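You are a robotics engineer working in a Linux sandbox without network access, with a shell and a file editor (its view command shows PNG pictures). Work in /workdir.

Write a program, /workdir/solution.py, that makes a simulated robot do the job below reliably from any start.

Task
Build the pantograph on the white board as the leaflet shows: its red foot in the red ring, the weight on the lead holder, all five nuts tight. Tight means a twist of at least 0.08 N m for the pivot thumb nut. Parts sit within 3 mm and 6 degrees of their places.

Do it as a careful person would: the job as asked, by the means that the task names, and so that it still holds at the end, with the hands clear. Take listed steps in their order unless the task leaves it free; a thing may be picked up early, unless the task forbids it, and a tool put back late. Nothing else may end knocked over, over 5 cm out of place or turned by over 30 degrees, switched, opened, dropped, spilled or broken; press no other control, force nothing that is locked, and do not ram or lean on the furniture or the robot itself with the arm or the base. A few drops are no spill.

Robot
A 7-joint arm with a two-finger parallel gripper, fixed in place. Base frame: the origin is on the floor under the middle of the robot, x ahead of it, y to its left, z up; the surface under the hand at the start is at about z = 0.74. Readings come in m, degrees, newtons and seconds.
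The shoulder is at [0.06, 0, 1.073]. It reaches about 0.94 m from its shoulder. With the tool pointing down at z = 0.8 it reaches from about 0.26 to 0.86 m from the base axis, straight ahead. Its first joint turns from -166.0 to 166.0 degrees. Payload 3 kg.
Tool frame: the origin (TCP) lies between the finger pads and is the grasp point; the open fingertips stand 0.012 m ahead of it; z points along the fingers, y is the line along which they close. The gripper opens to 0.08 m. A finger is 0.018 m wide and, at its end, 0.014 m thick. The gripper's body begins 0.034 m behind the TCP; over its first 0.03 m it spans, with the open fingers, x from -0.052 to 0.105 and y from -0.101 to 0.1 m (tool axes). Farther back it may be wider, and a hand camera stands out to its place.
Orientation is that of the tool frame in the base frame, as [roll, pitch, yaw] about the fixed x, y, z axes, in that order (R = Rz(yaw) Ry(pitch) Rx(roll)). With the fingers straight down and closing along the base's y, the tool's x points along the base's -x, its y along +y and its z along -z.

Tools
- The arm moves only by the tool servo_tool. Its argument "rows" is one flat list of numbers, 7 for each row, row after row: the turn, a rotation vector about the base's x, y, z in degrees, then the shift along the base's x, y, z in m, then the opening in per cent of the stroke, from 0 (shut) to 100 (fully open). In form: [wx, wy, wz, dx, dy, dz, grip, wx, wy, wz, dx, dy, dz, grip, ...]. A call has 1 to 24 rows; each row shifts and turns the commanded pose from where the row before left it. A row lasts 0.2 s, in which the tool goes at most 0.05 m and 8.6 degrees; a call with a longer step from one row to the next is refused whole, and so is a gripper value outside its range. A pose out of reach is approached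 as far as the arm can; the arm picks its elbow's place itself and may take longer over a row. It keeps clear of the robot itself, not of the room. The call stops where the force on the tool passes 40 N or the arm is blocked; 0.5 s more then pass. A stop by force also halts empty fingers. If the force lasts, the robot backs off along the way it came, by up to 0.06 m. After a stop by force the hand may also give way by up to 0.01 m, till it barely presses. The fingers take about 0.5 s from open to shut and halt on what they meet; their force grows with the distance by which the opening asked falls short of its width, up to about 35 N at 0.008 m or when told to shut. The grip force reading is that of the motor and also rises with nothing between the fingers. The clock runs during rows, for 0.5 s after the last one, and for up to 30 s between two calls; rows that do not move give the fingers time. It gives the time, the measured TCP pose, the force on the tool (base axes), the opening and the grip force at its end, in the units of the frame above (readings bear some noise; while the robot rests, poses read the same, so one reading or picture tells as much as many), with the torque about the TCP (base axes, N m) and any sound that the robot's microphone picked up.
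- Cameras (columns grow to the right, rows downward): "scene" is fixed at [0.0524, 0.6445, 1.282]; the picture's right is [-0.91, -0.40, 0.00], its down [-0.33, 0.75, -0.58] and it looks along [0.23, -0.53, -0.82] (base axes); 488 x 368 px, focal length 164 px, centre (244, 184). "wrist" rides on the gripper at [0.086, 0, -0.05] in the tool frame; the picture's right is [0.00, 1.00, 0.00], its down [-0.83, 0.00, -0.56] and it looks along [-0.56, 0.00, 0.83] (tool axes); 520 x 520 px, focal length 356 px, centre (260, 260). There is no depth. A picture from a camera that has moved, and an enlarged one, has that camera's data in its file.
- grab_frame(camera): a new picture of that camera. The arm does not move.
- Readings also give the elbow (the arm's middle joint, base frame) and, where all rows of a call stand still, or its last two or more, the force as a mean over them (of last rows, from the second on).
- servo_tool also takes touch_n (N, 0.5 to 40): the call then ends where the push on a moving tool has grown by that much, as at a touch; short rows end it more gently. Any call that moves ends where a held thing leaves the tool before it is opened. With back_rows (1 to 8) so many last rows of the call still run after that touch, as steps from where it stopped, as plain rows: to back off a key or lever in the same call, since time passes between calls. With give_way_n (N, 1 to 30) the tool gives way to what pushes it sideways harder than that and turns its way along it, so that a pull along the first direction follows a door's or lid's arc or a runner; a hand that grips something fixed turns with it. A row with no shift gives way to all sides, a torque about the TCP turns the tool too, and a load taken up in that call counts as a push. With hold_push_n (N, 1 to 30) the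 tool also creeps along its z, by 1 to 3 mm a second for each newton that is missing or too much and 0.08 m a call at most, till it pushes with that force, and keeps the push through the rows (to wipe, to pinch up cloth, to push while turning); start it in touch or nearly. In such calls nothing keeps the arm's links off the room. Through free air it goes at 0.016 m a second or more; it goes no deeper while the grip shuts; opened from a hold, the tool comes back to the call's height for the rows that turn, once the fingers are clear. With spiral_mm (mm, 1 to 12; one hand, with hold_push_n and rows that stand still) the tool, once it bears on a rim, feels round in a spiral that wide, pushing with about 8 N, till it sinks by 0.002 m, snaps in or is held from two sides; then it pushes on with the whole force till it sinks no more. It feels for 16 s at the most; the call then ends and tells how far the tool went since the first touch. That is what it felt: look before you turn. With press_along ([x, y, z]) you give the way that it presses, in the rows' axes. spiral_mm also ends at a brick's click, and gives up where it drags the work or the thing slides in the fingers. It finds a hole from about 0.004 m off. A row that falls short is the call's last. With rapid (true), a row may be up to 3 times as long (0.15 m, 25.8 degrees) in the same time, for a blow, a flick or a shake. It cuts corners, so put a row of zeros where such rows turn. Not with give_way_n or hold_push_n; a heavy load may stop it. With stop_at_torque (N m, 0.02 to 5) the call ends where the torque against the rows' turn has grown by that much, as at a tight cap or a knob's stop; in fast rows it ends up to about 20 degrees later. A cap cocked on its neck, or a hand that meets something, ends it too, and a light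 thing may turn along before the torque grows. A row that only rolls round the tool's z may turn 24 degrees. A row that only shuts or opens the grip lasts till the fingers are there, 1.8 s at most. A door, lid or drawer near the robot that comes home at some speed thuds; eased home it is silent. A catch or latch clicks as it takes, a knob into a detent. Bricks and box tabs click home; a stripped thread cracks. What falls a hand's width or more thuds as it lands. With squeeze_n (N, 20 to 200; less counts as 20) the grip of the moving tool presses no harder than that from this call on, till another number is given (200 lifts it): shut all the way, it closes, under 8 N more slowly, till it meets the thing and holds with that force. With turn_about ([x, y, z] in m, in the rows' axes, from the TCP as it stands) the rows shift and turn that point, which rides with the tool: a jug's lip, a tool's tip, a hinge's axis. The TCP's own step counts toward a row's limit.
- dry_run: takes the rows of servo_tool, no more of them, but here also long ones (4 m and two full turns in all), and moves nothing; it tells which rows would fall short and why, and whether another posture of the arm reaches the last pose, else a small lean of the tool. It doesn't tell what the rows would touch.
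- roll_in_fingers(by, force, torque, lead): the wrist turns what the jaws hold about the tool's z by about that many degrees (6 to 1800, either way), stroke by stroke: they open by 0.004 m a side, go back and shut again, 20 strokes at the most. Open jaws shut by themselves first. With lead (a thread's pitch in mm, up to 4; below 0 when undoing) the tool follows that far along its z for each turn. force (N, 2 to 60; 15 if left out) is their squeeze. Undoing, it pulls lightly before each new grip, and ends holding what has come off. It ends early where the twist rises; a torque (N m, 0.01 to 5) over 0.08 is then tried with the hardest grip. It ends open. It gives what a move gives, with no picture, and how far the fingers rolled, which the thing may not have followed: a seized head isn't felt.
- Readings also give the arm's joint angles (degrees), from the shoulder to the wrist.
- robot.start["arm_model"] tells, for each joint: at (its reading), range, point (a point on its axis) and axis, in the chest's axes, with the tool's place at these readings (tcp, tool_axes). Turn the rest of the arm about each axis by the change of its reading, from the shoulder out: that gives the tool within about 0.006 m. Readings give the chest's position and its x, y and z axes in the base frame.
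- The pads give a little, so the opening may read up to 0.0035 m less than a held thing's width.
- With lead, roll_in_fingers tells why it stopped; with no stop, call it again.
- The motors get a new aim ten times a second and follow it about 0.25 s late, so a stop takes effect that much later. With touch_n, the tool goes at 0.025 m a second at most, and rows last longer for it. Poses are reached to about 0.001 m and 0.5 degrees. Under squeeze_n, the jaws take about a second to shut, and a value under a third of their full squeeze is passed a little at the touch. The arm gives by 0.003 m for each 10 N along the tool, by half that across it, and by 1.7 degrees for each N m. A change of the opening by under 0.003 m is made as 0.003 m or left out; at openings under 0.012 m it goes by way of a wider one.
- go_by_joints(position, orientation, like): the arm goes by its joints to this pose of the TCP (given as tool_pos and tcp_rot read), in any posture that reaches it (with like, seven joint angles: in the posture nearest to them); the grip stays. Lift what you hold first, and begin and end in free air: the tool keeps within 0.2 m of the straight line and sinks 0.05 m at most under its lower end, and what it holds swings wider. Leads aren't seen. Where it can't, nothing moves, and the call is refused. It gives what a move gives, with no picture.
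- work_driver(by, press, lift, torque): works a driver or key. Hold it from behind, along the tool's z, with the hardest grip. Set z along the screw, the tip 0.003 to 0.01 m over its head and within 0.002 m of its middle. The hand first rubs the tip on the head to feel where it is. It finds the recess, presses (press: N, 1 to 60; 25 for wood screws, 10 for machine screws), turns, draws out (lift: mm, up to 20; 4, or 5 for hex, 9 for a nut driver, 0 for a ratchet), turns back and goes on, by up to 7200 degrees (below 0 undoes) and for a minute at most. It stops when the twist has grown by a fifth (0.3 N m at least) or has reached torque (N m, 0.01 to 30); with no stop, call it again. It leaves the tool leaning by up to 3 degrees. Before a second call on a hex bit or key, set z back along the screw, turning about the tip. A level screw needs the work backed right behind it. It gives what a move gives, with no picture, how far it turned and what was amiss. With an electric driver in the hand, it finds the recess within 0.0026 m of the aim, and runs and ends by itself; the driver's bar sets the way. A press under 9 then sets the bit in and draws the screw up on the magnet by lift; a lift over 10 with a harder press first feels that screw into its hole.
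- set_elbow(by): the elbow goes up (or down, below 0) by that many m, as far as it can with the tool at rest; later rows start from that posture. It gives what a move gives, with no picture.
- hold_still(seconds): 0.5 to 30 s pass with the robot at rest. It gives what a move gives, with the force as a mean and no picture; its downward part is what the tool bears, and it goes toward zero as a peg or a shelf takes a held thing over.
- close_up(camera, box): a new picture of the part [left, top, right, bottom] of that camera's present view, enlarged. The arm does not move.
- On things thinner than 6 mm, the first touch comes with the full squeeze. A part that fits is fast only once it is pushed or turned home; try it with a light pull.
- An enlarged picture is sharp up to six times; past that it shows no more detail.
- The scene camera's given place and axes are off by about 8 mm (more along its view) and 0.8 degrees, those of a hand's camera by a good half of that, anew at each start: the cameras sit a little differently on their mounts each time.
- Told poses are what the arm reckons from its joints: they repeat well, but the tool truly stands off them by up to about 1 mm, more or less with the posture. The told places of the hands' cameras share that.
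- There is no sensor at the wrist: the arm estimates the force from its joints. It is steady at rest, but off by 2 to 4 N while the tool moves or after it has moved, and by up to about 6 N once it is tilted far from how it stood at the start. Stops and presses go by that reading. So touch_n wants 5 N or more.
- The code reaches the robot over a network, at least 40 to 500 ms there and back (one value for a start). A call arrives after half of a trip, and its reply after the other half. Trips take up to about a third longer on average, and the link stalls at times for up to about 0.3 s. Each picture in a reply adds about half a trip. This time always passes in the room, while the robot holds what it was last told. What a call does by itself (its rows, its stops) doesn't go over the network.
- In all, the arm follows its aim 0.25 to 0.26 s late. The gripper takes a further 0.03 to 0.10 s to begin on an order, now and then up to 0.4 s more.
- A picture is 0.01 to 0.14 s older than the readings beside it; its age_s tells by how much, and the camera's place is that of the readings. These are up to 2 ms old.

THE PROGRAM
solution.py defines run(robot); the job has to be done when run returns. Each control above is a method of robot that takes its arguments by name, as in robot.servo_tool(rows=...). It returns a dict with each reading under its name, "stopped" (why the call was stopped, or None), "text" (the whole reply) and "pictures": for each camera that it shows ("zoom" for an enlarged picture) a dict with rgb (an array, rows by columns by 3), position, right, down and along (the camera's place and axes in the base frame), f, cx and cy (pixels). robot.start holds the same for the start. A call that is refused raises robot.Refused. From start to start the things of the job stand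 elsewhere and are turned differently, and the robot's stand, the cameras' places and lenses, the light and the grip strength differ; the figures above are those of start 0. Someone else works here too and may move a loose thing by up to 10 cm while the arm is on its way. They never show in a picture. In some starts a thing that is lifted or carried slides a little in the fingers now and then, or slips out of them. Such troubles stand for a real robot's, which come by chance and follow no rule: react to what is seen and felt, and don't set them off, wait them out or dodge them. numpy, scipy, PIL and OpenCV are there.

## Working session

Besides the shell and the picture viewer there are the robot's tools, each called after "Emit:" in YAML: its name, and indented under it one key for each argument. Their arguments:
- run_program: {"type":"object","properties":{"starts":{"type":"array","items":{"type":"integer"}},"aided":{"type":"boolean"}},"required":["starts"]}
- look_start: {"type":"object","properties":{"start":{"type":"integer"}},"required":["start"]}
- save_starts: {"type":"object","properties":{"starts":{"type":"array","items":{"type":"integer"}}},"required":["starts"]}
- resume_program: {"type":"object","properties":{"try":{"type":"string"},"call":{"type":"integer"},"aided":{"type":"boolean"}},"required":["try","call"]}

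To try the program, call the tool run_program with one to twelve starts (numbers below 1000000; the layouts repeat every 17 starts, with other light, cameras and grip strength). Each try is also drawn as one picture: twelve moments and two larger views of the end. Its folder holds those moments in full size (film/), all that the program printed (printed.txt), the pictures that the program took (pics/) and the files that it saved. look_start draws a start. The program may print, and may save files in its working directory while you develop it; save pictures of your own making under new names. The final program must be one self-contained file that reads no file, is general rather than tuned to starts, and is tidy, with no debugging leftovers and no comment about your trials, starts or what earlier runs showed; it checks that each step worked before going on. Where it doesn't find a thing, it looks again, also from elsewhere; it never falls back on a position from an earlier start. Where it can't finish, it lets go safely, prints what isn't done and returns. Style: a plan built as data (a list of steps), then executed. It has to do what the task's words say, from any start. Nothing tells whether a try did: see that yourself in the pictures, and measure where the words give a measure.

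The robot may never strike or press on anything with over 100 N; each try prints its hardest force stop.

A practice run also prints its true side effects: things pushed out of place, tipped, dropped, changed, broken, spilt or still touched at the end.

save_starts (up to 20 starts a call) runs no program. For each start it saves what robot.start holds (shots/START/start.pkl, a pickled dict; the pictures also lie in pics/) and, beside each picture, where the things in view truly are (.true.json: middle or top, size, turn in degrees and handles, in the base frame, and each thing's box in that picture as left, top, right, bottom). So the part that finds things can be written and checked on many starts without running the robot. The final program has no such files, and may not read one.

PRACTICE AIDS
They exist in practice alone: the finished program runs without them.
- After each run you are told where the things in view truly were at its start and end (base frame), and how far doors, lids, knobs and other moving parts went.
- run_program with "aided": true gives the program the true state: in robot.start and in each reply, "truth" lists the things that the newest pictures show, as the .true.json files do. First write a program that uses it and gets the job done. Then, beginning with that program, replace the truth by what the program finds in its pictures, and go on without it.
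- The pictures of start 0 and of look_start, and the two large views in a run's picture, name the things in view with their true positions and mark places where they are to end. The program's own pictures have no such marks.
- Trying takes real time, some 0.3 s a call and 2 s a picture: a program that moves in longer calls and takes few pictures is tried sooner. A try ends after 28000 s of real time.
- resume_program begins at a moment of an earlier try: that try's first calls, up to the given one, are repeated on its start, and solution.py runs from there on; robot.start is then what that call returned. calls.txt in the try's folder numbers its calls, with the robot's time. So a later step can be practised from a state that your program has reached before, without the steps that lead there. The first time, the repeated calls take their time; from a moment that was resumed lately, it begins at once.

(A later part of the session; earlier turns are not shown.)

```bash
cd /workdir && cat dev/src/i_work.py
```

```text
# ---------------------------------------------------------------------------------------------
# Moving, looking at parts and taking them
# ---------------------------------------------------------------------------------------------

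TRAY_ENDS = [(-320, 70), (-320, -90), (320, -90), (320, 70)]
WHOLE_KIT = [(-400, -130), (-400, 90), (-150, 50), (-150, -110), (150, -110), (150, 50), (400, 90), (400, -130)]


class Handler:
    """Handles one loose part at a time."""

    def __init__(self, robot):
        self.arm, self.bench = Arm(robot), Bench()
        self.held, self.hold, self.taken_from = None, None, None
        self.pads_aside = 0.0

    # -- Moving ---------------------------------------------------------------------------------

    def clearance(self, tool, obstacles):
        free = room(tool, hand_boxes(self.arm.opening), obstacles).min()
        return min(free, room(tool @ self.hold, self.held.shape.boxes(), obstacles).min()) if self.held else free

    def check_hold(self, stopped=None):
        """Raises if the fingers have lost their part, which is then looked for under them."""
        if self.held and (abs(self.arm.width - self.held.shape.width) > 4.5 or "left" in (stopped or "")):
            part, self.held = self.held, None
            part.place = self.arm.tool @ self.hold
            part.place = raised(part.place, floor_at(part.middle) + part.shape.top / 2 - part.middle[2])
            part.score = JUST_HANDLED
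            raise Trouble(f"the {part.shape.name} is not in the fingers")

    def go(self, *targets, **options):
        """A move that has to arrive, with whatever is held."""
        stopped = self.arm.move(*targets, **options)
        self.check_hold(stopped)
        shift, twist = gap(self.arm.tool, targets[-1])
        if stopped or np.linalg.norm(shift) > 5 or np.linalg.norm(twist) > 3:
            raise Trouble(f"the hand did not get there: {stopped or 'out of reach'}")

    def rise(self, height, step=10.0):
        self.check_hold(self.arm.move(raised(self.arm.aim, height), step=step))

    def lower(self, tool, touch):
        """Goes down to the pose till it touches. Returns how far above the pose it ends."""
        stopped = self.arm.move(tool, step=3.0, touch_n=touch)
        self.check_hold(stopped)
        return self.arm.tool[2, 3] - tool[2, 3] if stopped else 0.0

    def travel(self, goal):
        """Goes up, across and down, no higher than it takes to clear everything."""
        start, obstacles = self.arm.aim, self.bench.obstacles(self.held)
        for lift in (0, 10, 20, 35, 55, 80, 120, 180, 260):
            level = min(start[2, 3], goal[2, 3]) + lift
            first, last = (raised(tool, max(0.0, level - tool[2, 3])) for tool in (start, goal))
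            straight = self.arm.between(first, last, 15.0, 4.0)
            bulges = np.sin(np.pi * np.arange(1, len(straight) + 1) / len(straight))
            for inward in (0, 60, 130, -60):
                way = [shifted(tool, -inward * bulge * towards(self.arm.outward(tool[:3, 3])))
                       for tool, bulge in zip(straight, bulges)]
                if all(self.arm.reaches(tool, 12) and self.clearance(tool, obstacles) > 10 for tool in [first] + way):
                    if first[2, 3] > start[2, 3] + 1:
                        self.go(first, step=25.0)
                    self.go(*way[::-2][::-1])
                    if last[2, 3] > goal[2, 3] + 1:
                        self.go(goal, step=15.0)
                    return
        raise Trouble("there is no free way for the hand")

    def look(self, point, distance, leans, avoid=(), border=None):
        """A picture of the point from the first viewpoint with room, turned well away from the headings to avoid."""
        arm, obstacles = self.arm, self.bench.obstacles()
        headings = [arm.outward(point) + swing for swing in (0, 45, -45, 90, -85, 135, 180)]
        headings = [h for h in headings if all(abs(wrap(h - other)) > 50 for other in avoid)]
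        headings.sort(key=lambda h: abs(arm.wrist_turn(pose(point, hand_rotation(h))) - arm.wrist_turn(arm.aim)))
        for farther in (0, 40, 90):
            for lean in leans:
                for heading in headings:
                    tool = arm.looking(point, distance + farther, heading, lean)
                    if arm.reaches(tool) and self.clearance(tool, obstacles) > 15:
                        self.travel(tool)
                        return arm.photo() if border is None else arm.photo(point, border)
        raise Trouble("there is no viewpoint within reach")

    def stand_off(self, tool, offset):
        """Goes to the pose shifted along its own axes, or as near to that as there is room and reach."""
        obstacles = self.bench.obstacles(self.held)
        for share in (1.0, 0.5, 0.0):
            for lift in range(0, 61, 6):
                goal = raised(tool @ pose(np.multiply(offset, (share, share, 1))), lift)
                if self.arm.reaches(goal) and self.clearance(goal, obstacles) > 10:
                    return self.travel(goal)
        return self.travel(raised(tool, 45))

    def home_in(self, tool):
        """Goes to the pose, and once more if the arm misses it by more than it usually does."""
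        for _ in range(3):
            self.go(tool, step=12.0)
            shift, twist = gap(self.arm.tool, tool)
            if np.linalg.norm(shift[:2]) < 0.7 and abs(twist[2]) < 0.35:
                break

    def get_clear(self):
        """Rises clear of everything; empty fingers open first."""
        if not self.held and self.arm.width < 60:
            self.arm.grip(max(self.arm.width + 6, 20.0))
        if self.arm.tool[2, 3] < 100:
            self.rise(110 - self.arm.tool[2, 3])

    # -- Finding --------------------------------------------------------------------------------

    def survey(self, centres):
        self.arm.grip(80.0)
        views = [self.look(np.array([*centre, TRAY_Z]), 330, (28, 18, 8, -4)) for centre in centres]
        if self.bench.tone is None:
            self.bench.tone = tray_tone(views)
        self.bench.take_stock(views)
        print("stock", [(p.shape.name, round(p.score, 1), *p.middle[:2].round().astype(int).tolist()) for p in self.bench.parts if not p.fitted], file=_log)  #DBG

    def find(self, shape):
        """A loose part of this shape, measured from close by. Looks ever farther round where none is at hand."""
        last = self.bench.likeliest(shape)
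        nearby = [last.middle[:2] + [0, y] for y in (-40, 40)] if last else TRAY_ENDS
        for centres in (None, nearby, WHOLE_KIT, TRAY_ENDS):
            if centres:
                self.survey(centres)
            for _ in range(len(self.bench.loose(shape)) + 1):
                part = self.bench.likeliest(shape)
                part = part and self.inspect(part)
                if part:
                    return part
        raise Trouble(f"no {shape.name} was found")

    def inspect(self, part):
        """Looks at the part from two sides. Returns it as it lies now, or None."""
        shape, bench = part.shape, self.bench
        self.arm.grip(80.0)
        size = np.ptp(shape.hull(), axis=0).max()
        above = self.look(part.middle, 170 + 0.5 * size, (30, 20, 10, 0, -10))
        bench.parts.remove(part)
        bench.take_stock([above], [s for s in STOCK if s is shape or not s.slabs])
        near = [p for p in bench.loose(shape) if np.linalg.norm((p.middle - part.middle)[:2]) < 130]
        if near:
            part = min(near, key=lambda p: np.linalg.norm(p.middle - part.middle))
        else:
            bench.parts.append(part)
        yaw = bearing(part.place[:3, 0])
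        avoid = [yaw, yaw + 180] if shape.slabs else [heading_of(above.tool)]
        views = [above, self.look(part.middle, 140 + 0.4 * size, (0, 12, -10, 24), avoid, 0.5 * size + 25)]
        for view in views:
            view.blockers = bench.in_front_of(part)
        if shape.slabs:
            part.place, fit = fit_bar(views, shape, part.middle, yaw, bench.tone)
        else:
            part.place, fit = fit_round(views, shape, part.place)
        report("inspect", part, fit, views)  #DBG
        if fit < (0.5 if near else 0.6) or bench.is_double(part):
            bench.dismiss(part)
            return None
        bench.confirm(part)
        return part

    # -- Taking and letting go ------------------------------------------------------------------

    def reach_for(self, part, grasp, opening):
        """Looks at the part once more, and lowers the open fingers round it."""
        arm, shape = self.arm, part.shape
        hold = inverse(grasp) @ part.place
        arm.grip(opening)
        self.stand_off(grasp, (-50, 0, -70))
        view = arm.photo(apply(part.place, shape.hull(20.0)), 8)
        view.blockers = self.bench.in_front_of(part)
        place, fit = locate_near([view], shape, part.place, (4, 4, 0), [2, 2, 0.3, 0.2, 0.2, 1])
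        report("before grasp", Part(shape, place), fit, [view], part.place)  #DBG
        if fit < 0.45:
            raise Trouble(f"the {shape.name} is no longer where it was")
        part.place = place
        grasp = above_floor(place @ inverse(hold) @ pose((0, -self.pads_aside, 0)), opening)
        self.travel(raised(grasp, 40 if shape is HOLDER else 25))
        self.home_in(raised(grasp, 14))
        if self.lower(grasp, 8) > 1.5:
            raise Trouble(f"the fingers met something beside the {shape.name}")

    def take(self, part, grasp, opening):
        self.reach_for(part, grasp, opening)
        self.arm.grip(0.0)
        self.held, self.taken_from = part, part.place
        self.hold = centred(part.shape, inverse(self.arm.tool) @ part.place)
        self.check_hold()
        self.rise(45 if part.shape is HOLDER else 18, 6.0)
        self.look_in_hand()
        if not part.shape.slabs:
            self.pads_aside = float(np.clip(apply(self.hold, part.shape.middle)[1], -1, 1))

    def look_in_hand(self):
        """Measures how the part sits in the fingers. Returns by how many degrees it has turned there."""
        shape, before = self.held.shape, self.hold
        view = self.arm.photo(apply(self.arm.tool @ before, shape.hull(20.0)), 10)
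        place, fit = locate_in_hand(view, shape, before)
        report("in hand", Part(shape, place), fit, [view], view.tool @ before)  #DBG
        if fit < 0.5:
            raise BadHold(f"the {shape.name} is not seen in the fingers")
        self.hold = squared(shape, inverse(view.tool) @ place)
        return angle_between(before[:3, 2], self.hold[:3, 2])

    def let_go(self):
        part, self.held = self.held, None
        part.place, part.score = self.arm.tool @ self.hold, JUST_HANDLED
        self.arm.grip(part.shape.width + 8)
        self.rise(45)

    def put_down(self, tool):
        self.travel(raised(tool, 45 if self.held.shape is HOLDER else 18))
        self.lower(tool, 6)
        self.let_go()

    def put_back(self):
        if self.held:
            self.put_down(above_floor(raised(self.taken_from @ inverse(self.hold), 0.5), self.held.shape.width + 8))

    def restage(self, part):
        """Moves a round part to a free spot within easy reach, and turns it as near to upright as the hand can."""
        arm, obstacles = self.arm, self.bench.obstacles(part)
        spot = free_spot(arm, part.middle, obstacles)

        def endings(hold):
            return set_downs(part.shape, spot, hold, arm.outward(spot))

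        grasp = choose_grasp(arm, part, grasps(part, LEANS), endings, obstacles)
        if grasp is None:
            self.bench.dismissed.append(part)
            raise Trouble(f"the hand has no room to take the {part.shape.name}")
        self.take(part, *grasp)
        tool = best_of(arm, endings(self.hold), part.shape.width + 8, obstacles)[1]
        if tool is None:
            raise BadHold(f"the hand has no room to put the {part.shape.name} down")
        self.put_down(tool)


# ---------------------------------------------------------------------------------------------
# Fitting parts and checking the work
# ---------------------------------------------------------------------------------------------

THREAD_PITCH, TIGHT = 1.0, 0.15


class Builder(Handler):
    """Fits the parts and keeps track of the steps that are done."""

    def __init__(self, robot):
        super().__init__(robot)
        self.placed, self.misses = {}, 0

    def fetch(self, step):
        """Returns a part for the step: held so that it can be fitted, or else found on its seat."""
        goal = raised(step.goal(), step.drop)
        for _ in range(6):
            part = self.find(step.shape)
            if step.shape is not NUT and step.carries(part):
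                return part
            leans = LEANS if step.shape is not NUT else (0,) * (part.tilt < 5)
            grasp = choose_grasp(self.arm, part, grasps(part, leans), lambda hold: placings(step.shape, goal, hold),
                                 self.bench.obstacles(part))
            if grasp:
                (self.reach_for if step.carries(part) else self.take)(part, *grasp)
                return part
            if step.shape.slabs or step.carries(part):
                break
            self.restage(part)
        raise Trouble(f"the {step.shape.name} cannot be taken as it lies")

    def measure_seats(self, step, tool):
        """Where the step's seats truly are, seen from near the pose that the part goes on from."""
        views, found = [], []
        sideways, near = ((0, 32, -45), (0, -32, -45)), ((-50, 0, -step.travel - 45), (0, 0, -step.travel - 22))
        for offset in sideways if step.shape.slabs else near:
            self.stand_off(tool, offset)
            views.append(self.arm.photo([[*xy, step.seat.middle[2]] for xy in step.sites], 18))
            views[-1].blockers = [(step.shape, views[-1].tool @ self.hold)]
        for xy in step.sites:
            place, fit = locate_near(views, step.seat, flat_pose(xy, 0), (7, 7, 0), [4, 4, 0.4, 0.3, 0.3, 0.1])
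            report("seat", Part(step.seat, place), fit, views, flat_pose(xy, 0))  #DBG
            found.append(apply(place, step.seat.middle)[:2])
            if fit < 0.4:
                raise Disturbed(f"the {step.seat.name} is not seen in its place")
        if len(found) == 2 and abs(np.linalg.norm(found[1] - found[0]) - PITCH) > 3:
            raise Disturbed("the studs do not stand as far apart as the holes")
        return found

    def goal_for(self, step, seats):
        """The part's pose on these seats. The short pale bar is aimed so that the long dark one will span both studs."""
        if step.shape is not SHORT_PALE:
            return step.goal(seats)
        apex = next(apply(p.place, (2 * PITCH, 0, 0))[:2] for p in self.placed.values() if p.shape is LONG_PALE)
        spread = np.degrees(np.arccos(min(1.0, np.linalg.norm(apex - seats[0]) / 2 / PITCH)))
        return flat_pose(seats[0], step.height, bearing(apex - seats[0]) - spread)

    def put_on(self, step):
        """Lowers the held part onto its seats. Returns the pose that it is to end in."""
        shape, nominal = step.shape, raised(step.goal(), step.drop)
        tool = best_of(self.arm, placings(shape, nominal, self.hold), shape.width + 8, self.bench.obstacles(self.held))[1]
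        if tool is None:
            raise BadHold(f"the hand has no room to fit the {shape.name}")
        turned = inverse(nominal) @ tool @ self.hold
        goal = self.goal_for(step, self.measure_seats(step, tool)) @ turned
        for _ in range(3):
            self.travel(raised(goal @ inverse(self.hold), step.travel + 12))
            if self.look_in_hand() < 3:
                break
        tool = shifted(goal @ inverse(self.hold), 1.2 * (self.misses > 1) * towards(137.5 * self.misses))
        if (shape is NUT and angle_between(tool[:3, 2], -UP) > 4
                or room(raised(tool, step.drop), hand_boxes(shape.width), self.bench.obstacles(self.held)).min() <= 0):
            raise BadHold(f"the {shape.name} has slid in the fingers")
        self.home_in(raised(tool, step.travel + 3))
        report_hover(self, goal)  #DBG
        short = step.drop + self.lower(raised(tool, step.drop), 6)
        print("lowered", round(short, 2), file=_log)  #DBG
        if short > step.enough or (shape.slabs and self.look_in_hand() > 1.5):
            self.misses += 1
            self.rise(step.travel + 12, 5.0)
            self.look_in_hand()
            raise Trouble(f"the {shape.name} did not go onto the {step.seat.name}")
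        return goal

    def measure_seated(self, part, goal):
        """How far off its goal's height the part's first end or its middle is; endless if it is not seen there."""
        shape = part.shape
        views = [self.arm.photo(apply(goal, shape.hull(20.0)), 10)]
        if shape.slabs or shape is HOLDER:
            self.arm.grip(80.0)
            avoid = [heading_of(views[0].tool)] * (shape is HOLDER)
            views.append(self.look(part.middle, 130 + np.ptp(shape.hull()[:, 0]) / 2.5, (30, 20, 10, 0)[len(avoid) * 3:],
                                   avoid, 0.5 * np.ptp(shape.hull(), axis=0).max() + 15))
        for view in views:
            view.blockers = self.bench.in_front_of(part)
        if shape.slabs:
            place, fit = locate_near(views, shape, goal, (3, 3, 3), [2, 2, 3, 0.5, 2, 1], (-1, 0, 1))
        else:
            place, fit = locate_near(views, shape, raised(goal, 2), (1, 1, 5), [0.7, 0.7, 4, 0.5, 0.5, 1])
        report("seated", Part(shape, place), fit, views, goal)  #DBG
        if fit < 0.45:
            return np.inf
        part.place = place
        heights = strays(shape, place, goal)[:, 2]
        return max(abs(heights[0]), abs(heights.mean()))

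    def tighten(self, part, goal):
        """Runs the nut down its stud till the twist has risen twice. One that binds high up is taken off again."""
        arm, self.held = self.arm, None
        part.place, part.score = raised(goal, 4), JUST_HANDLED
        torque, firm_before = TIGHT, False
        for by in (1800, 720, 360, 360, 360, 360, 360, 360):
            firm = "torque" in (arm.roll(by, torque, THREAD_PITCH) or "")
            height = self.measure_seated(part, flat_pose(arm.tool[:2, 3], goal[2, 3]))
            print("rolled", by, torque, firm, arm.reply.get("fingers rolled"), round(height, 2), file=_log)  #DBG
            if height == np.inf:
                raise Trouble("the nut is not seen on its stud")
            if height > 2.4 and (firm or by == 360):
                break
            if firm and firm_before:
                return self.rise(45)
            firm_before = firm
            if not firm and by == 360 and height < 1.2:
                torque = max(0.1, 0.88 * torque)
        for _ in range(3):
            arm.roll(-1800, 2 * TIGHT, -THREAD_PITCH)
            if abs(arm.width - NUT.width) < 4.5:
                arm.opening = 0.0
                self.held, self.hold = part, pose((0, 0, NUT.grip + NUT.middle[2]), hand_rotation(0))
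                self.rise(18, 6.0)
                self.look_in_hand()
                break
        raise Trouble("the nut did not run down its thread")

    def fit(self, step):
        part = self.held or self.fetch(step)
        goal = self.put_on(step) if self.held else step.goal([part.middle[:2]])
        if step.shape is NUT:
            self.tighten(part, goal)
        elif self.held:
            self.let_go()
            if self.measure_seated(part, goal) > 2.8:
                raise Trouble(f"the {part.shape.name} is not seated")
        part.fitted, self.placed[step], self.misses = True, part, 0

    # -- Checking -------------------------------------------------------------------------------

    def look_over(self):
        """Measures the fitted parts against the printed outline. Raises if one has left its place."""
        arm = self.arm
        arm.grip(80.0)
        whole = self.look(np.array([0.0, 0.0, 10.0]), 310, (30, 20, 10, 0), [0, 180])
        whole.blockers = [(part.shape, part.place) for part in self.placed.values()]
        before = arm.kit
        miss = calibrate(arm, [whole], (5, 3))
        print("registered", round(miss, 2), (inverse(before) @ arm.kit)[:3, 3].round(2), file=_log)  #DBG
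        if miss > 1.0:
            arm.kit = before
            whole = arm.photo()
        covered = any(part.shape.colour == "dark" for part in self.placed.values())
        for step, part in list(self.placed.items()):
            shape = part.shape
            if shape is WASHER and covered:
                continue
            view = whole if shape.slabs else arm.photo(apply(part.place, shape.hull(20.0)), 12)
            view.blockers = [(p.shape, p.place) for p in self.placed.values() if p is not part]
            expected = raised(part.place, step.height - part.place[2, 3])
            place, fit = locate_near([view], shape, expected, (6, 6, 0), [4, 4, 0.3, 0.2, 0.2, 3],
                                     np.arange(-3, 3.1, 0.5) if shape.slabs else (0,))
            report("review", Part(shape, place), fit, [view], step.goal())  #DBG
            if fit < 0.4:
                part.fitted, part.score = False, JUST_HANDLED
                del self.placed[step]
                raise Trouble(f"the {shape.name} is no longer in its place")
            part.place = place

    def square_up(self, part, goal):
        """Closes the fingers on a fitted bar where it ought to lie, which swings it there."""
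        there = Part(part.shape, goal)
        grasp = choose_grasp(self.arm, there, squeezes(there), None, self.bench.obstacles(part))
        if grasp is None:
            raise Trouble(f"the hand has no room to set the {part.shape.name} straight")
        self.reach_for(part, *grasp)
        self.arm.grip(0.0)
        self.arm.grip(grasp[1])
        self.rise(45)

    def review(self, slack):
        """Sees that all is in place, and swings the bars onto their outline where the play lets them lie beside it."""
        for _ in range(5):
            self.look_over()
            aside = {step: np.abs(strays(step.shape, part.place, step.goal())[:, 1]).max()
                     for step, part in self.placed.items() if step.shape.slabs}
            print("aside", np.round(list(aside.values()), 2), file=_log)  #DBG
            step = next((step for step in aside if aside[step] > slack), None)
            if step is None:
                return
            self.square_up(self.placed[step], step.goal())
            slack = min(slack + 0.3, 2.6)
        raise Trouble("the bars do not come to lie on their outline")
```

```bash
cd /workdir && cat dev/src/j_run.py dev/debug.py dev/build.py dev/off.py dev/sheet.py dev/x_try.py; ls runs | tail -30; cat /workdir/start0/pics/000_scene.json | head -5
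```

```text
# ---------------------------------------------------------------------------------------------
# The plan
# ---------------------------------------------------------------------------------------------

@dataclass(frozen=True, eq=False)
class Fit:
    """A step that puts one part in its place."""
    name: str
    shape: Shape
    seat: Shape           # what the part goes onto
    sites: tuple          # where its one or two seats stand
    height: float         # of its underside once it is home
    travel: float         # how far it slides down its seats
    enough: float         # how near to home the hand has to bring it
    drop: float = 0.3     # how far above home it is let go
    yaw: float = 0.0      # where a bar with one seat points

    def goal(self, seats=None):
        """The part's pose on seats that stand at these places."""
        seats = self.sites if seats is None else seats
        if len(seats) == 1:
            return flat_pose(seats[0], self.height, self.yaw)
        along = unit(seats[1] - seats[0])
        return flat_pose((seats[0] + seats[1] - PITCH * along) / 2, self.height, bearing(along))

    def carries(self, part):
        """Whether the part is on this step's seats; a nut may be anywhere on its thread."""
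        off = np.abs(strays(self.shape, part.place, self.goal()))
        aside = [2, 4] if self.shape.slabs and len(self.sites) == 1 else [5, 5]
        return ((np.linalg.norm(off[:, :2], axis=1) < aside).all()
                and off[:, 2].max() < (self.enough if self.shape is NUT else 2.8))

    def is_done(self, builder):
        return self in builder.placed

    def carry_out(self, builder):
        builder.fit(self)


@dataclass(eq=False)
class Check:
    """A step that looks the work over and sets the bars straight."""
    name: str
    slack: float          # how far a bar's end may lie beside its place
    passed: bool = False

    def is_done(self, builder):
        return self.passed

    def carry_out(self, builder):
        builder.review(self.slack)
        self.passed = True


def make_plan():
    studs = {"left": LEFT, "top": APEX, "right": RIGHT, "red": RING}
    slant = bearing(APEX - POST)
    return [
        Fit("long pale bar on the post", LONG_PALE, POST_SEAT, (POST,), 8, 12, 8, yaw=slant),
        Fit("short pale bar with its red foot in the ring", SHORT_PALE, RING_SEAT, (RING,), 8, 4, 2.2, yaw=slant),
        *[Fit(f"washer on the {name} stud", WASHER, BARE_STUD, (xy,), 15, 16, 12, 3.5) for name, xy in studs.items()],
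        Fit("long dark bar on the top and right studs", LONG_DARK, WASHER_STUD, (APEX, RIGHT), 19, 12, 8),
        Fit("short dark bar on the left and red studs", SHORT_DARK, WASHER_STUD, (LEFT, RING), 19, 12, 8),
        Fit("nut tight on the post", NUT, POST_TIP, (POST,), 15, 5, 6.5),
        *[Fit(f"nut tight on the {name} stud", NUT, STUD_TIP, (xy,), 26, 5, 6.5) for name, xy in studs.items()],
        Check("bars straight on their outline", 1.3),
        Fit("lead holder in the sleeve", HOLDER, SLEEVE, (LEAD,), 0, 37, 12, 1.0),
        Fit("weight on the lead holder", WEIGHT, HOLDER_TOP, (LEAD,), 57.5, 22.5, 14, 1.0),
        Check("everything in its place", 2.2),
    ]


ATTEMPTS = 10


def execute(builder, plan):
    """Takes the first step that is not done, till none is left. After a trouble it first puts things in order."""
    failures, trouble = Counter(), None
    while step := next((step for step in plan if not step.is_done(builder)), None):
        if failures[step] == ATTEMPTS:
            raise Trouble(f"{ATTEMPTS} attempts failed")
        print("STEP", step.name, file=_log)  #DBG
        try:
            if trouble:
                builder.get_clear()
                stuck = isinstance(trouble, Disturbed) or failures[step] % 4 == 3
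                if stuck or isinstance(trouble, BadHold):
                    builder.put_back()
                if stuck and builder.placed:
                    builder.review(1.5)
            step.carry_out(builder)
            trouble = None
        except (Trouble, builder.arm.robot.Refused) as error:
            print(f"{step.name}: {error}")
            print("TROUBLE", error, file=_log)  #DBG
            trouble = error
            failures[step] += 1


def run(robot):
    builder, plan = Builder(robot), make_plan()
    spy(robot, builder)  #DBG
    try:
        find_board(builder.arm)
        builder.survey(TRAY_ENDS)
        execute(builder, plan)
    except (Trouble, robot.Refused) as trouble:
        print("Giving up:", trouble)
    finally:
        for step in plan:
            if not step.is_done(builder):
                print("Not done:", step.name)
                break  #DBG
        for action in (builder.put_back, builder.get_clear):
            with suppress(Trouble, robot.Refused):
                action()
import pickle, os, copy
_log = open('trace.txt', 'w', buffering=1) if __name__ != 'lib' else None
_spy = dict(truth=[], worker=None, n=0, calls=0)
np.set_printoptions(suppress=True, linewidth=200)
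def trace(control, arguments, reply):
    a = {k: (len(v) // 7 if k == 'rows' else v) for k, v in arguments.items()}
    extra = [l for l in reply['text'].splitlines() if not l.startswith(('t:', 'tool_pos', 'tcp_rot', 'wrist_force', 'ft_torque', 'gripper_width', 'grasp_force', 'joint angles', 'elbow', 'joints allow', 'chest', 'mean force'))]
    w = _spy['worker']
    p = (inverse(w.arm.kit) @ w.arm.measured) if w else tool_pose(reply)
    print('   #', _spy['calls'], reply['t'], control, a, p[:3, 3].round(1), 'h%.1f l%.1f' % (heading_of(p), angle_between(p[:3, 2], -UP)), 'F', reply['wrist_force'], 'T', reply['ft_torque'], 'w', reply['gripper_width'], reply['grasp_force'], 'q7', reply['joint angles'][6], ' | '.join(extra), file=_log, flush=True)
def overlay(view, items, gamma=0.75):
    im = (255 * (view.rgb / 255.) ** gamma).astype('u1')
    for shape, place in items:
        for p in view.project(visible_edges(view, shape, place)[1]):
            cv2.circle(im, (int(p[0] * 16), int(p[1] * 16)), 20, (0, 255, 255), -1, cv2.LINE_AA, 4)
    return im
def spy(robot, worker):
    _spy['worker'] = worker
    for nm in ('grab_frame', 'close_up', 'servo_tool', 'roll_in_fingers', 'hold_still', 'dry_run', 'go_by_joints'):
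        def wrapf(f):
            def g(**kw):
                _spy['calls'] += 1
                r = f(**kw)
                if r.get('truth'): _spy['truth'] = r['truth']
                return r
            return g
        setattr(robot, nm, wrapf(getattr(robot, nm)))
_names = {'long pale bar': 'long pale bar', 'short pale bar': 'short pale bar', 'long dark bar': 'long dark bar', 'short dark bar': 'short dark bar', 'washer': 'nylon washer', 'nut': 'pivot thumb nut', 'weight': 'ring weight', 'lead holder': 'lead holder'}
_centres = {'long pale bar': (120, 0, 7.5), 'short pale bar': (60, 0, 7.5), 'long dark bar': (121, 0, -0.5), 'short dark bar': (60, 0, 3.5), 'washer': (0, 0, 2), 'nut': (0, 0, 6), 'weight': (0, 0, 6), 'lead holder': (0, 0, 40)}
def _truth(shape, place):
    w = _spy['worker']
    if shape.name not in _names or not w: return ''
    c = apply(place, _centres[shape.name])
    ts = [(apply(inverse(w.arm.kit), 1000 * np.array(t['centre'])), t) for t in _spy['truth'] if t['name'] == _names[shape.name]]
    if not ts: return ''
    p, t = min(ts, key=lambda e: np.linalg.norm(e[0] - c))
    return ' ERR %s' % (c - p).round(1) + (' yaw %.2f' % wrap(2 * (bearing(place[:3, 0]) + bearing(w.arm.kit[:3, 0]) - t['yaw'])) .__truediv__(2) if shape.slabs else '') + ' tilt %s' % t.get('tilt') + (' turn %s' % t.get('yaw') if shape is NUT else '')
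def report(tag, part, fit, views, before=None):
    _spy['n'] += 1
    s = '%03d %s %s fit %.2f at %s yaw %.2f tilt %.1f' % (_spy['n'], tag, part.shape.name, fit, part.place[:3, 3].round(1), bearing(part.place[:3, 0]), part.tilt)
    if before is not None:
        d = inverse(before) @ part.place; m = np.array(part.shape.middle, float)
        s += ' d %s %s' % ((apply(d, m) - m).round(2), turn_of(d[:3, :3]).round(2))
    print(s + _truth(part.shape, part.place), file=_log)
    cv2.imwrite('o%03d.jpg' % _spy['n'], np.hstack([cv2.resize(overlay(v, [(part.shape, part.place)]), (520, 520)) for v in views])[..., ::-1])
    keep = []
    for v in views:
        keep.append(dict(rgb=cv2.imencode('.png', v.rgb)[1], f=v.focal, c=v.centre, camera=v.camera, tool=v.tool, opening=v.opening, blockers=[(a.name, b) for a, b in v.blockers]))
    pickle.dump(dict(tag=tag, shape=part.shape.name, place=part.place, before=before, fit=fit, views=keep, truth=_spy['truth'], kit=_spy['worker'].arm.kit, tone=_spy['worker'].bench.tone), open('r%03d.pkl' % _spy['n'], 'wb'))
def report_hover(w, goal):
    d = inverse(goal) @ w.arm.tool @ w.hold
    print('hover miss', d[:3, 3].round(2), turn_of(d[:3, :3]).round(2), file=_log)
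def state_of(w):
    a = {k: v for k, v in w.arm.__dict__.items() if k not in ('robot', 'reply')}
    return dict(arm=a, parts=[(p.shape.name, p.place, p.score, p.fitted) for p in w.bench.parts], tone=w.bench.tone, held=w.bench.parts.index(w.held) if w.held else None, hold=w.hold, calls=_spy['calls'])
def restore(robot, state):
    shapes = {s.name: s for s in STOCK}
    if 'wrist' not in robot.start.get('pictures', {}):
        robot.start['pictures'] = robot.grab_frame(camera='wrist')['pictures']
    w = Builder(robot); spy(robot, w)
    w.arm.__dict__.update(state['arm']); _spy['calls'] = state['calls']
    w.bench.parts = [Part(shapes[n], p, s, f) for n, p, s, f in state['parts']]; w.bench.tone = state['tone']
    if state['held'] is not None: w.held, w.hold = w.bench.parts[state['held']], state['hold']
    return w
import sys, glob, re
final = '--final' in sys.argv
extra = [a for a in sys.argv[1:] if not a.startswith('--')]
s = ''.join(open(f).read() for f in sorted(glob.glob('/workdir/dev/src/*.py')))
if final:
    s = ''.join(l for l in s.splitlines(True) if not l.rstrip().endswith('#DBG')).rstrip() + '\n'
else:
    s += '\n\n' + open('/workdir/dev/debug.py').read()
    for e in extra: s += '\n\n' + open(e).read()
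open('/workdir/dev/lib.py' if '--lib' in sys.argv else '/workdir/solution.py', 'w').write(s)
import sys; sys.path.insert(0,'/workdir/dev')
from lib import *
def mkview(d):
    v=View(dict(rgb=d['rgb'],f=d['f'],cx=d['c'][0]+.5,cy=d['c'][1]+.5,position=[0,0,0],right=[1,0,0],down=[0,1,0],along=[0,0,1]),d['camera'],d['tool']); v.opening=d['opening']; return v
def load(n):
    D=pickle.load(open(f'/workdir/data/s{n}.pkl','rb'))
    D['survey']=[mkview(d) for d in D['views'] if d['tag']=='survey']
    D['nut']=[mkview(d) for d in D['views'] if d['tag']=='nut']
    for t in D['truth']:
        t['p']=apply(inverse(D['kit']),1000*np.array(t['centre'])); t['a']=wrap(t.get('yaw',0)-bearing(D['kit'][:3,0]))
    return D
def save(ims,cols,name='/workdir/tmp/a.png',scale=1):
    h=max(i.shape[0] for i in ims);w=max(i.shape[1] for i in ims);rows=(len(ims)+cols-1)//cols
    M=np.zeros((rows*h,cols*w,3),np.uint8)
    for k,i in enumerate(ims):
        if i.ndim==2: i=np.dstack([i]*3)
        M[k//cols*h:k//cols*h+i.shape[0],k%cols*w:k%cols*w+i.shape[1]]=np.clip(i,0,255)
    if scale!=1: M=cv2.resize(M,None,fx=scale,fy=scale,interpolation=cv2.INTER_AREA)
    cv2.imwrite(name,M[...,::-1])
SH={s.name:s for s in list(globals().values()) if isinstance(s,Shape)}
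def rec(path):
    R=pickle.load(open(path,'rb')); V=[]
    for d in R['views']:
        d=dict(d); d['rgb']=cv2.imdecode(d['rgb'],1); v=mkview(d); v.blockers=[(SH[a],b) for a,b in d['blockers']]; V.append(v)
    R['V']=V; R['S']=SH[R['shape']]
    return R
import cv2, numpy as np, sys
run=sys.argv[1]; ns=[int(a) for a in sys.argv[2:]]
tiles=[]
for n in ns:
    im=cv2.imread(f'/workdir/runs/{run}/o{n:03d}.jpg')
    for k in range(im.shape[1]//520):
        t=im[:,520*k:520*k+520].copy(); cv2.putText(t,str(n),(5,25),0,0.8,(0,0,255),2); tiles.append(t)
cols=min(3,len(tiles))
while len(tiles)%cols: tiles.append(np.zeros_like(tiles[0]))
cv2.imwrite('/workdir/tmp/v.png', np.vstack([np.hstack(tiles[i:i+cols]) for i in range(0,len(tiles),cols)]))
def run(robot):
    w = Worker(robot); spy(robot, w)
    find_board(w.arm)
    w.survey(TRAY_ENDS)
    for step in PLAN[:8]:
        print('STEP', step.name, file=_log)
        try:
            w.fit(step)
        except Trouble as e:
            print(step.name, '->', e); break
    else:
        step = PLAN[8]
        part = w.find(NUT)
        goal = step.goal([xy for _, xy in step.seats])
        chosen = choose_grasp(w.arm, part, (0,), lambda hold: [(raised(t, step.drop), 0.0) for t in placings(step.shape, goal, hold)], w.bench.obstacles(part))
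        w.take(part, *chosen)
        try: w.put_on(replace(step, travel=5, drop=7))
        except Trouble as e: print(e)
    pickle.dump(state_of(w), open('state.pkl', 'wb'))
from dataclasses import replace
011_start48
011_start49
011_start50
012_start34
013_start34
014_start34
015_start34
016_start34
017_start34
018_start34
018_start36
018_start37
018_start40
019_start34
020_start35
020_start36
020_start37
020_start38
020_start39
020_start40
020_start41
020_start42
020_start43
020_start44
020_start45
020_start46
021_start38
022_start37
023_start37
024_start38
{"position": [0.0524, 0.6445, 1.282], "right": [-0.9145, -0.4045, 0.0], "down": [-0.3303, 0.7468, -0.5772], "along": [0.2335, -0.5279, -0.8166], "f": 163.5, "cx": 244.0, "cy": 184.0, "age_s": 0.028}
```

```bash
cd /workdir && ls tmp/*.py; cat runs/023_start37/printed.txt | cut -c1-170 | head -70; cat runs/023_start37/solution.py 2>/dev/null | tail -60 | head -80; ls runs/023_start37
```

```text
tmp/cal.py
tmp/g.py
tmp/geo.py
tmp/lay.py
tmp/mont.py
tmp/o.py
tmp/solution_020.py
tmp/state.py
tmp/t.py
tmp/t1.py
tmp/t10.py
tmp/t11.py
tmp/t12.py
tmp/t13.py
tmp/t2.py
tmp/t3.py
tmp/t4.py
tmp/t5.py
tmp/t6.py
tmp/t7.py
start 1036.1 [0.5504, 0.4316, 0.7986] 89.2 q 58.8 118.9 F [-0.4, -1.3, -0.1] Tz -0.15 w 0.0371 0.0 ([0.551, 0.431, 0.793], 51.0) 
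back 1040.5 [0.55, 0.4306, 0.7984] -0.1 q 12.3 -117.3 F [2.5, -0.6, -1.3] Tz 0.09 w 0.0343 0.1 ([0.551, 0.431, 0.793], 51.0) 
fwd 1045.8 [0.5504, 0.431, 0.7986] 119.3 q 53.1 92.6 F [0.0, -0.2, -0.6] Tz 0.04 w 0.023 18.8 ([0.551, 0.432, 0.792], 171.0) 
back 1049.9 [0.5504, 0.4306, 0.7988] 0.3 q 12.0 -117.7 F [0.9, -1.7, 1.6] Tz 0.09 w 0.0351 0.0 ([0.551, 0.432, 0.792], 171.0) 
fwd 1054.6 [0.5504, 0.4306, 0.7983] 119.6 q 52.7 92.5 F [1.7, -1.6, -0.8] Tz -0.05 w 0.023 18.6 ([0.551, 0.431, 0.792], -69.0) 
back 1058.5 [0.5497, 0.4309, 0.7989] 1.0 q 12.8 -118.5 F [0.3, -0.2, 1.0] Tz -0.01 w 0.0351 0.0 ([0.551, 0.431, 0.792], -69.0) 
fwd 1061.9 [0.5498, 0.4316, 0.7984] -88.5 q 26.7 -39.4 F [1.4, -0.5, 0.8] Tz 0.05 w 0.0218 19.9 ([0.551, 0.431, 0.791], -156.0) stopped in row 7: the torque grew by the a
back 1064.4 [0.5504, 0.4306, 0.7984] 1.4 q 11.9 -118.9 F [0.4, -1.2, 0.5] Tz 0.06 w 0.0347 0.1 ([0.551, 0.432, 0.791], -156.0) 
fwd 1066.8 [0.55, 0.4317, 0.7984] -9.4 q 13.5 -109.2 F [0.3, -1.1, 1.3] Tz -0.12 w 0.0218 17.5 ([0.55, 0.431, 0.791], -166.0) stopped in row 3: the torque grew by the amo
back 1069.0 [0.5508, 0.4312, 0.798] 1.4 q 11.9 -119.0 F [1.3, -1.2, 0.4] Tz 0.04 w 0.0347 0.0 ([0.55, 0.432, 0.791], -166.0) 
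slow 0.1 20 1071.9 [0.551, 0.4312, 0.7979] -10.1 q 13.7 -108.6 F [-1.2, -0.3, -0.2] Tz -0.17 w 0.0218 18.1 ([0.551, 0.431, 0.791], -167.0) stopped in row 6: the torque gr
open 1073.8 [0.5511, 0.431, 0.798] -10.1 q 13.7 -108.6 F [-1.0, -0.8, -0.1] Tz -0.12 w 0.0347 0.2  
slow 0.15 200 1077.2 [0.551, 0.4315, 0.7978] -7.7 q 13.3 -110.8 F [0.7, 0.3, -0.2] Tz -0.08 w 0.0215 33.1 ([0.551, 0.432, 0.791], -167.0) stopped in row 4: the torque gre
open 1079.1 [0.551, 0.4314, 0.7978] -7.7 q 13.3 -110.8 F [0.9, -0.5, -0.3] Tz 0.04 w 0.0355 0.1  
slow 0.2 200 1082.6 [0.5512, 0.4313, 0.7977] -10.1 q 13.7 -108.6 F [0.0, 0.2, 0.5] Tz -0.05 w 0.0218 32.9 ([0.551, 0.431, 0.791], -166.0) stopped in row 6: the torque gre
open 1084.7 [0.5516, 0.4312, 0.7975] -10.1 q 13.7 -108.6 F [0.5, -0.5, -0.1] Tz 0.01 w 0.0355 0.1  
slow 0.3 200 1088.3 [0.5518, 0.4307, 0.7975] -12.2 q 14.0 -106.7 F [1.1, -0.6, -1.1] Tz 0.14 w 0.0218 32.4 ([0.551, 0.431, 0.791], -168.0) stopped in row 7: the torque gr
open 1090.2 [0.5519, 0.4307, 0.7975] -12.2 q 14.0 -106.7 F [1.3, -0.5, -1.0] Tz 0.02 w 0.0359 0.0  
slow 2 200 1095.8 [0.5518, 0.4298, 0.7975] -57.0 q 20.7 -67.0 F [-0.1, -1.8, -1.0] Tz 0.37 w 0.0218 33.0 ([0.551, 0.432, 0.791], -167.0) 
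open 1097.6 [0.5521, 0.4306, 0.798] -58.0 q 20.9 -66.1 F [0.8, 0.3, -0.8] Tz -0.1 w 0.0359 0.1  
slow 2 20 1104.3 [0.552, 0.4302, 0.798] -58.4 q 20.8 -65.7 F [2.2, -1.7, 0.5] Tz 0.21 w 0.0222 18.4 ([0.551, 0.433, 0.791], -167.0) 
open 1106.2 [0.5518, 0.4305, 0.798] -58.8 q 20.9 -65.3 F [0.7, -1.3, 0.7] Tz -0.07 w 0.0351 0.1  
free fwd 1111.5 [0.5516, 0.4304, 0.7973] 121.3 q 51.1 92.0 F [-0.2, -1.1, 0.8] Tz -0.04 w 0.0351 0.0 ([0.551, 0.433, 0.791], -167.0) 
undo 1115.9 [0.5497, 0.4311, 0.7987] 1.7 q 11.4 -118.9 F [-3.6, -0.9, 2.7] Tz -0.11 w 0.0215 33.6 ([0.552, 0.431, 0.792], 70.0) 
slow 1118.1 [0.5496, 0.4312, 0.7987] -3.8 q 12.3 -113.9 F [1.4, -1.4, 0.4] Tz -0.07 w 0.0215 33.0 ([0.552, 0.431, 0.792], 64.0) stopped in row 4: the torque grew by the a
import numpy as np
def run(robot):
    def show(tag, r, look=True):
        nut = ''
        if look:
            t = robot.close_up(camera='wrist', box=[160,160,360,360])
            n = [x for x in t.get('truth', []) if 'nut' in x['name']]
            if n:
                n = min(n, key=lambda x: np.linalg.norm(np.array(x['centre'])-r['tool_pos'])); nut = (n['centre'], n['yaw'])
        print(tag, r['t'], r['tool_pos'], r['tcp_rot'][2], 'q', r['joint angles'][0], r['joint angles'][6], 'F', r['wrist_force'], 'Tz', r['ft_torque'][2], 'w', r['gripper_width'], r['grasp_force'], nut, (r.get('stopped') or '')[:60])
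    def rows(by, grip, step):
        n = int(np.ceil(abs(by)/step))
        return [0,0,0,0,0,0,grip] + [0,0,-by/n,0,0,0,grip]*n
    show('start', robot.start)
    r = robot.servo_tool(rows=rows(-270, 44, 23)); show('back', r)
    for k in range(4):
        q = r['tcp_rot'][2]
        r = robot.servo_tool(rows=rows(240, 0, 20), stop_at_torque=0.12, squeeze_n=20); show('fwd', r)
        done = (q - r['tcp_rot'][2]) % 360
        r = robot.servo_tool(rows=rows(-done, 44, 23)); show('back', r)
    for tq, sq in ((0.1, 20), (0.15, 200), (0.2, 200), (0.3, 200), (2, 200), (2, 20)):
        q = r['tcp_rot'][2]
        r = robot.servo_tool(rows=rows(60, 0, 4), stop_at_torque=tq, squeeze_n=sq); show(f'slow {tq} {sq}', r)
        done = (q - r['tcp_rot'][2] + 10) % 360 - 10
        r = robot.servo_tool(rows=[0,0,0,0,0,0,44]); show('open', r, False)
        r = robot.servo_tool(rows=rows(-max(done,1), 44, 23))
    r = robot.servo_tool(rows=rows(240, 44, 23)); show('free fwd', r)
    r = robot.servo_tool(rows=rows(-240, 0, 20), squeeze_n=200); show('undo', r)
    for k in range(4):
        r = robot.servo_tool(rows=rows(80, 0, 4), stop_at_torque=0.12); show('slow', r)
        if r['stopped']: break
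calls.txt
film
film.png
pics
printed.txt
solution.py
```

```bash
cd /workdir && for s in 38 42 43 44; do echo == $s; grep -n -B3 'left the tool' runs/020_start$s/trace.txt | cut -c1-150; done; ls tmp/*.py | xargs wc -l
```

```text
== 38
65-   # 74 135.7 servo_tool {'rows': 3} [-315.4 -113.9   22.5] h-109.3 l0.9 F [1.1, 0.0, -2.0] T [0.0, -0.05, -0.09] w 0.0211 30.0 q7 -139.8 
66-010 in hand short pale bar fit 0.84 at [-289.3  -40.4   17. ] yaw -109.13 tilt 1.0 d [ 0.04 -0.04  0.18] [0.19 0.43 0.38] ERR [-0.3  1.3  1.4] yaw 
67-   # 76 137.5 servo_tool {'rows': 1} [-315.1 -113.6   42.3] h-109.5 l0.6 F [0.6, -0.1, -2.4] T [-0.01, -0.09, 0.12] w 0.0211 29.6 q7 -137.0 
68:   # 77 139.8 servo_tool {'rows': 24} [-202.5 -120.1   47. ] h-161.4 l0.6 F [0.7, 0.9, 0.4] T [-0.15, -0.01, 0.09] w 0.0 22.4 q7 -104.0 stopped in 
== 42
202-TROUBLE the washer has slid in the fingers
203-STEP washer on the left stud
204-   # 208 313.9 servo_tool {'rows': 6} [-78.4  17.2 109.8] h-135.0 l0.2 F [-0.5, -1.9, -0.1] T [0.02, 0.14, 0.02] w 0.018 33.9 q7 -119.7 
205:   # 209 317.8 servo_tool {'rows': 24} [-245.7   15.2   63.5] h-258.2 l0.3 F [0.0, 0.4, 1.0] T [-0.19, 0.23, 0.01] w 0.0 26.3 q7 7.6 stopped in ro
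--
868-   # 821 1191.2 servo_tool {'rows': 3} [-21.3   0.1  71.7] h-229.7 l0.6 F [-0.3, 1.3, 1.8] T [-0.28, 0.2, -0.02] w 0.0211 34.1 q7 -56.8 
869-183 seat stud with its washer fit 0.09 at [-80.9  10.8   0. ] yaw -0.00 tilt 0.0 d [-3.41 -5.86  0.  ] [-0.  0. -0.]
870-TROUBLE the stud with its washer is not seen in its place
871:   # 823 1194.3 servo_tool {'rows': 12} [280.8 -14.8  34.2] h-263.4 l0.8 F [0.7, -0.9, 1.5] T [-0.05, 0.17, -0.02] w 0.0 25.1 q7 -54.7 stopped in 
== 43
119-   # 127 195.3 servo_tool {'rows': 1} [-385.8   76.5    7.6] h-209.9 l0.3 F [-0.4, -0.5, 1.8] T [-0.13, 0.0, 0.07] w 0.017 44.5 q7 -42.2 
120-   # 128 196.6 servo_tool {'rows': 3} [-385.2   76.    25.5] h-209.9 l0.3 F [-0.8, 0.0, -1.4] T [-0.15, -0.05, -0.05] w 0.017 44.0 q7 -41.7 
121-023 in hand washer fit 0.91 at [-385.2   75.4   16.5] yaw 149.93 tilt 0.7 d [0.41 0.58 0.21] [-0.42 -0.07  0.  ] ERR [0.5 0.2 0.8] tilt 2
122:   # 130 198.0 servo_tool {'rows': 1} [-385.5   75.4   46.1] h-210.1 l0.3 F [0.0, 0.3, -1.4] T [-0.01, -0.08, -0.04] w 0.0 33.8 q7 -42.0 stopped i
== 44
35-   # 44 91.5 servo_tool {'rows': 1} [-250.   -41.    17.9] h-269.8 l0.4 F [1.6, -0.4, 0.9] T [0.03, 0.18, 0.03] w 0.0354 0.0 q7 11.6 
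36-   # 45 93.2 servo_tool {'rows': 5, 'touch_n': 8} [-250.2  -40.8    3.7] h89.9 l0.3 F [2.6, 0.8, -0.2] T [-0.14, 0.32, 0.11] w 0.0354 0.0 q7 12.3 
37-   # 46 94.5 servo_tool {'rows': 1} [-250.2  -41.     3.7] h89.9 l0.3 F [2.8, 0.8, -0.3] T [-0.12, 0.29, 0.12] w 0.0211 39.8 q7 12.3 
38:   # 47 96.0 servo_tool {'rows': 3} [-250.2  -41.5   21.7] h89.8 l0.3 F [1.0, 1.3, -0.3] T [-0.03, 0.03, -0.23] w 0.0 27.4 q7 12.4 stopped in row 3
--
84-   # 92 158.3 servo_tool {'rows': 3} [-317.9  -89.    22.7] h-252.6 l0.4 F [1.4, -0.2, -1.3] T [-0.01, 0.18, -0.11] w 0.0209 40.0 q7 10.4 
85-012 in hand short pale bar fit 0.83 at [-331.2  -48.4   16.2] yaw -72.58 tilt 0.3 d [ 0.28 -0.47 -0.34] [-0.11 -0.11 -0.12] ERR [0.  0.8 1.5] yaw 0
86-   # 94 159.8 servo_tool {'rows': 1} [-318.3  -88.7   32.9] h-252.5 l0.4 F [1.9, 0.2, -1.5] T [-0.07, 0.29, -0.16] w 0.0209 40.0 q7 10.1 
87:   # 95 161.4 servo_tool {'rows': 16} [-220.6  -81.8   40. ] h-220.1 l0.4 F [2.5, 1.5, -0.7] T [-0.25, 0.33, -0.07] w 0.0 27.6 q7 -29.8 stopped in 
--
413-   # 411 649.3 servo_tool {'rows': 1} [-385.8   75.6    8.3] h75.0 l0.2 F [0.8, 1.5, 1.3] T [0.02, 0.12, 0.06] w 0.0176 39.9 q7 13.2 
414-   # 412 650.7 servo_tool {'rows': 3} [-386.2   75.    25.7] h75.0 l0.1 F [0.6, -1.2, -1.2] T [0.31, 0.16, 0.04] w 0.0176 40.0 q7 13.0 
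415-081 in hand washer fit 0.95 at [-386.2   75.    16.6] yaw 74.82 tilt 0.2 d [0.11 0.5  0.75] [-0.01 -0.09 -0.  ] ERR [0.1 0.8 1.3] tilt 0
416:   # 414 654.3 servo_tool {'rows': 15} [-61.8 -52.4  75.3] h51.5 l0.2 F [0.3, 1.5, -0.9] T [-0.1, 0.27, -0.11] w 0.0 31.5 q7 -0.7 stopped in row 1
    91 tmp/cal.py
    12 tmp/g.py
    26 tmp/geo.py
    20 tmp/lay.py
    23 tmp/mont.py
    11 tmp/o.py
  1969 tmp/solution_020.py
     2 tmp/state.py
    14 tmp/t.py
     7 tmp/t1.py
    12 tmp/t10.py
    11 tmp/t11.py
    10 tmp/t12.py
    15 tmp/t13.py
    22 tmp/t2.py
    34 tmp/t3.py
    18 tmp/t4.py
    14 tmp/t5.py
    17 tmp/t6.py
    11 tmp/t7.py
  2339 total
```

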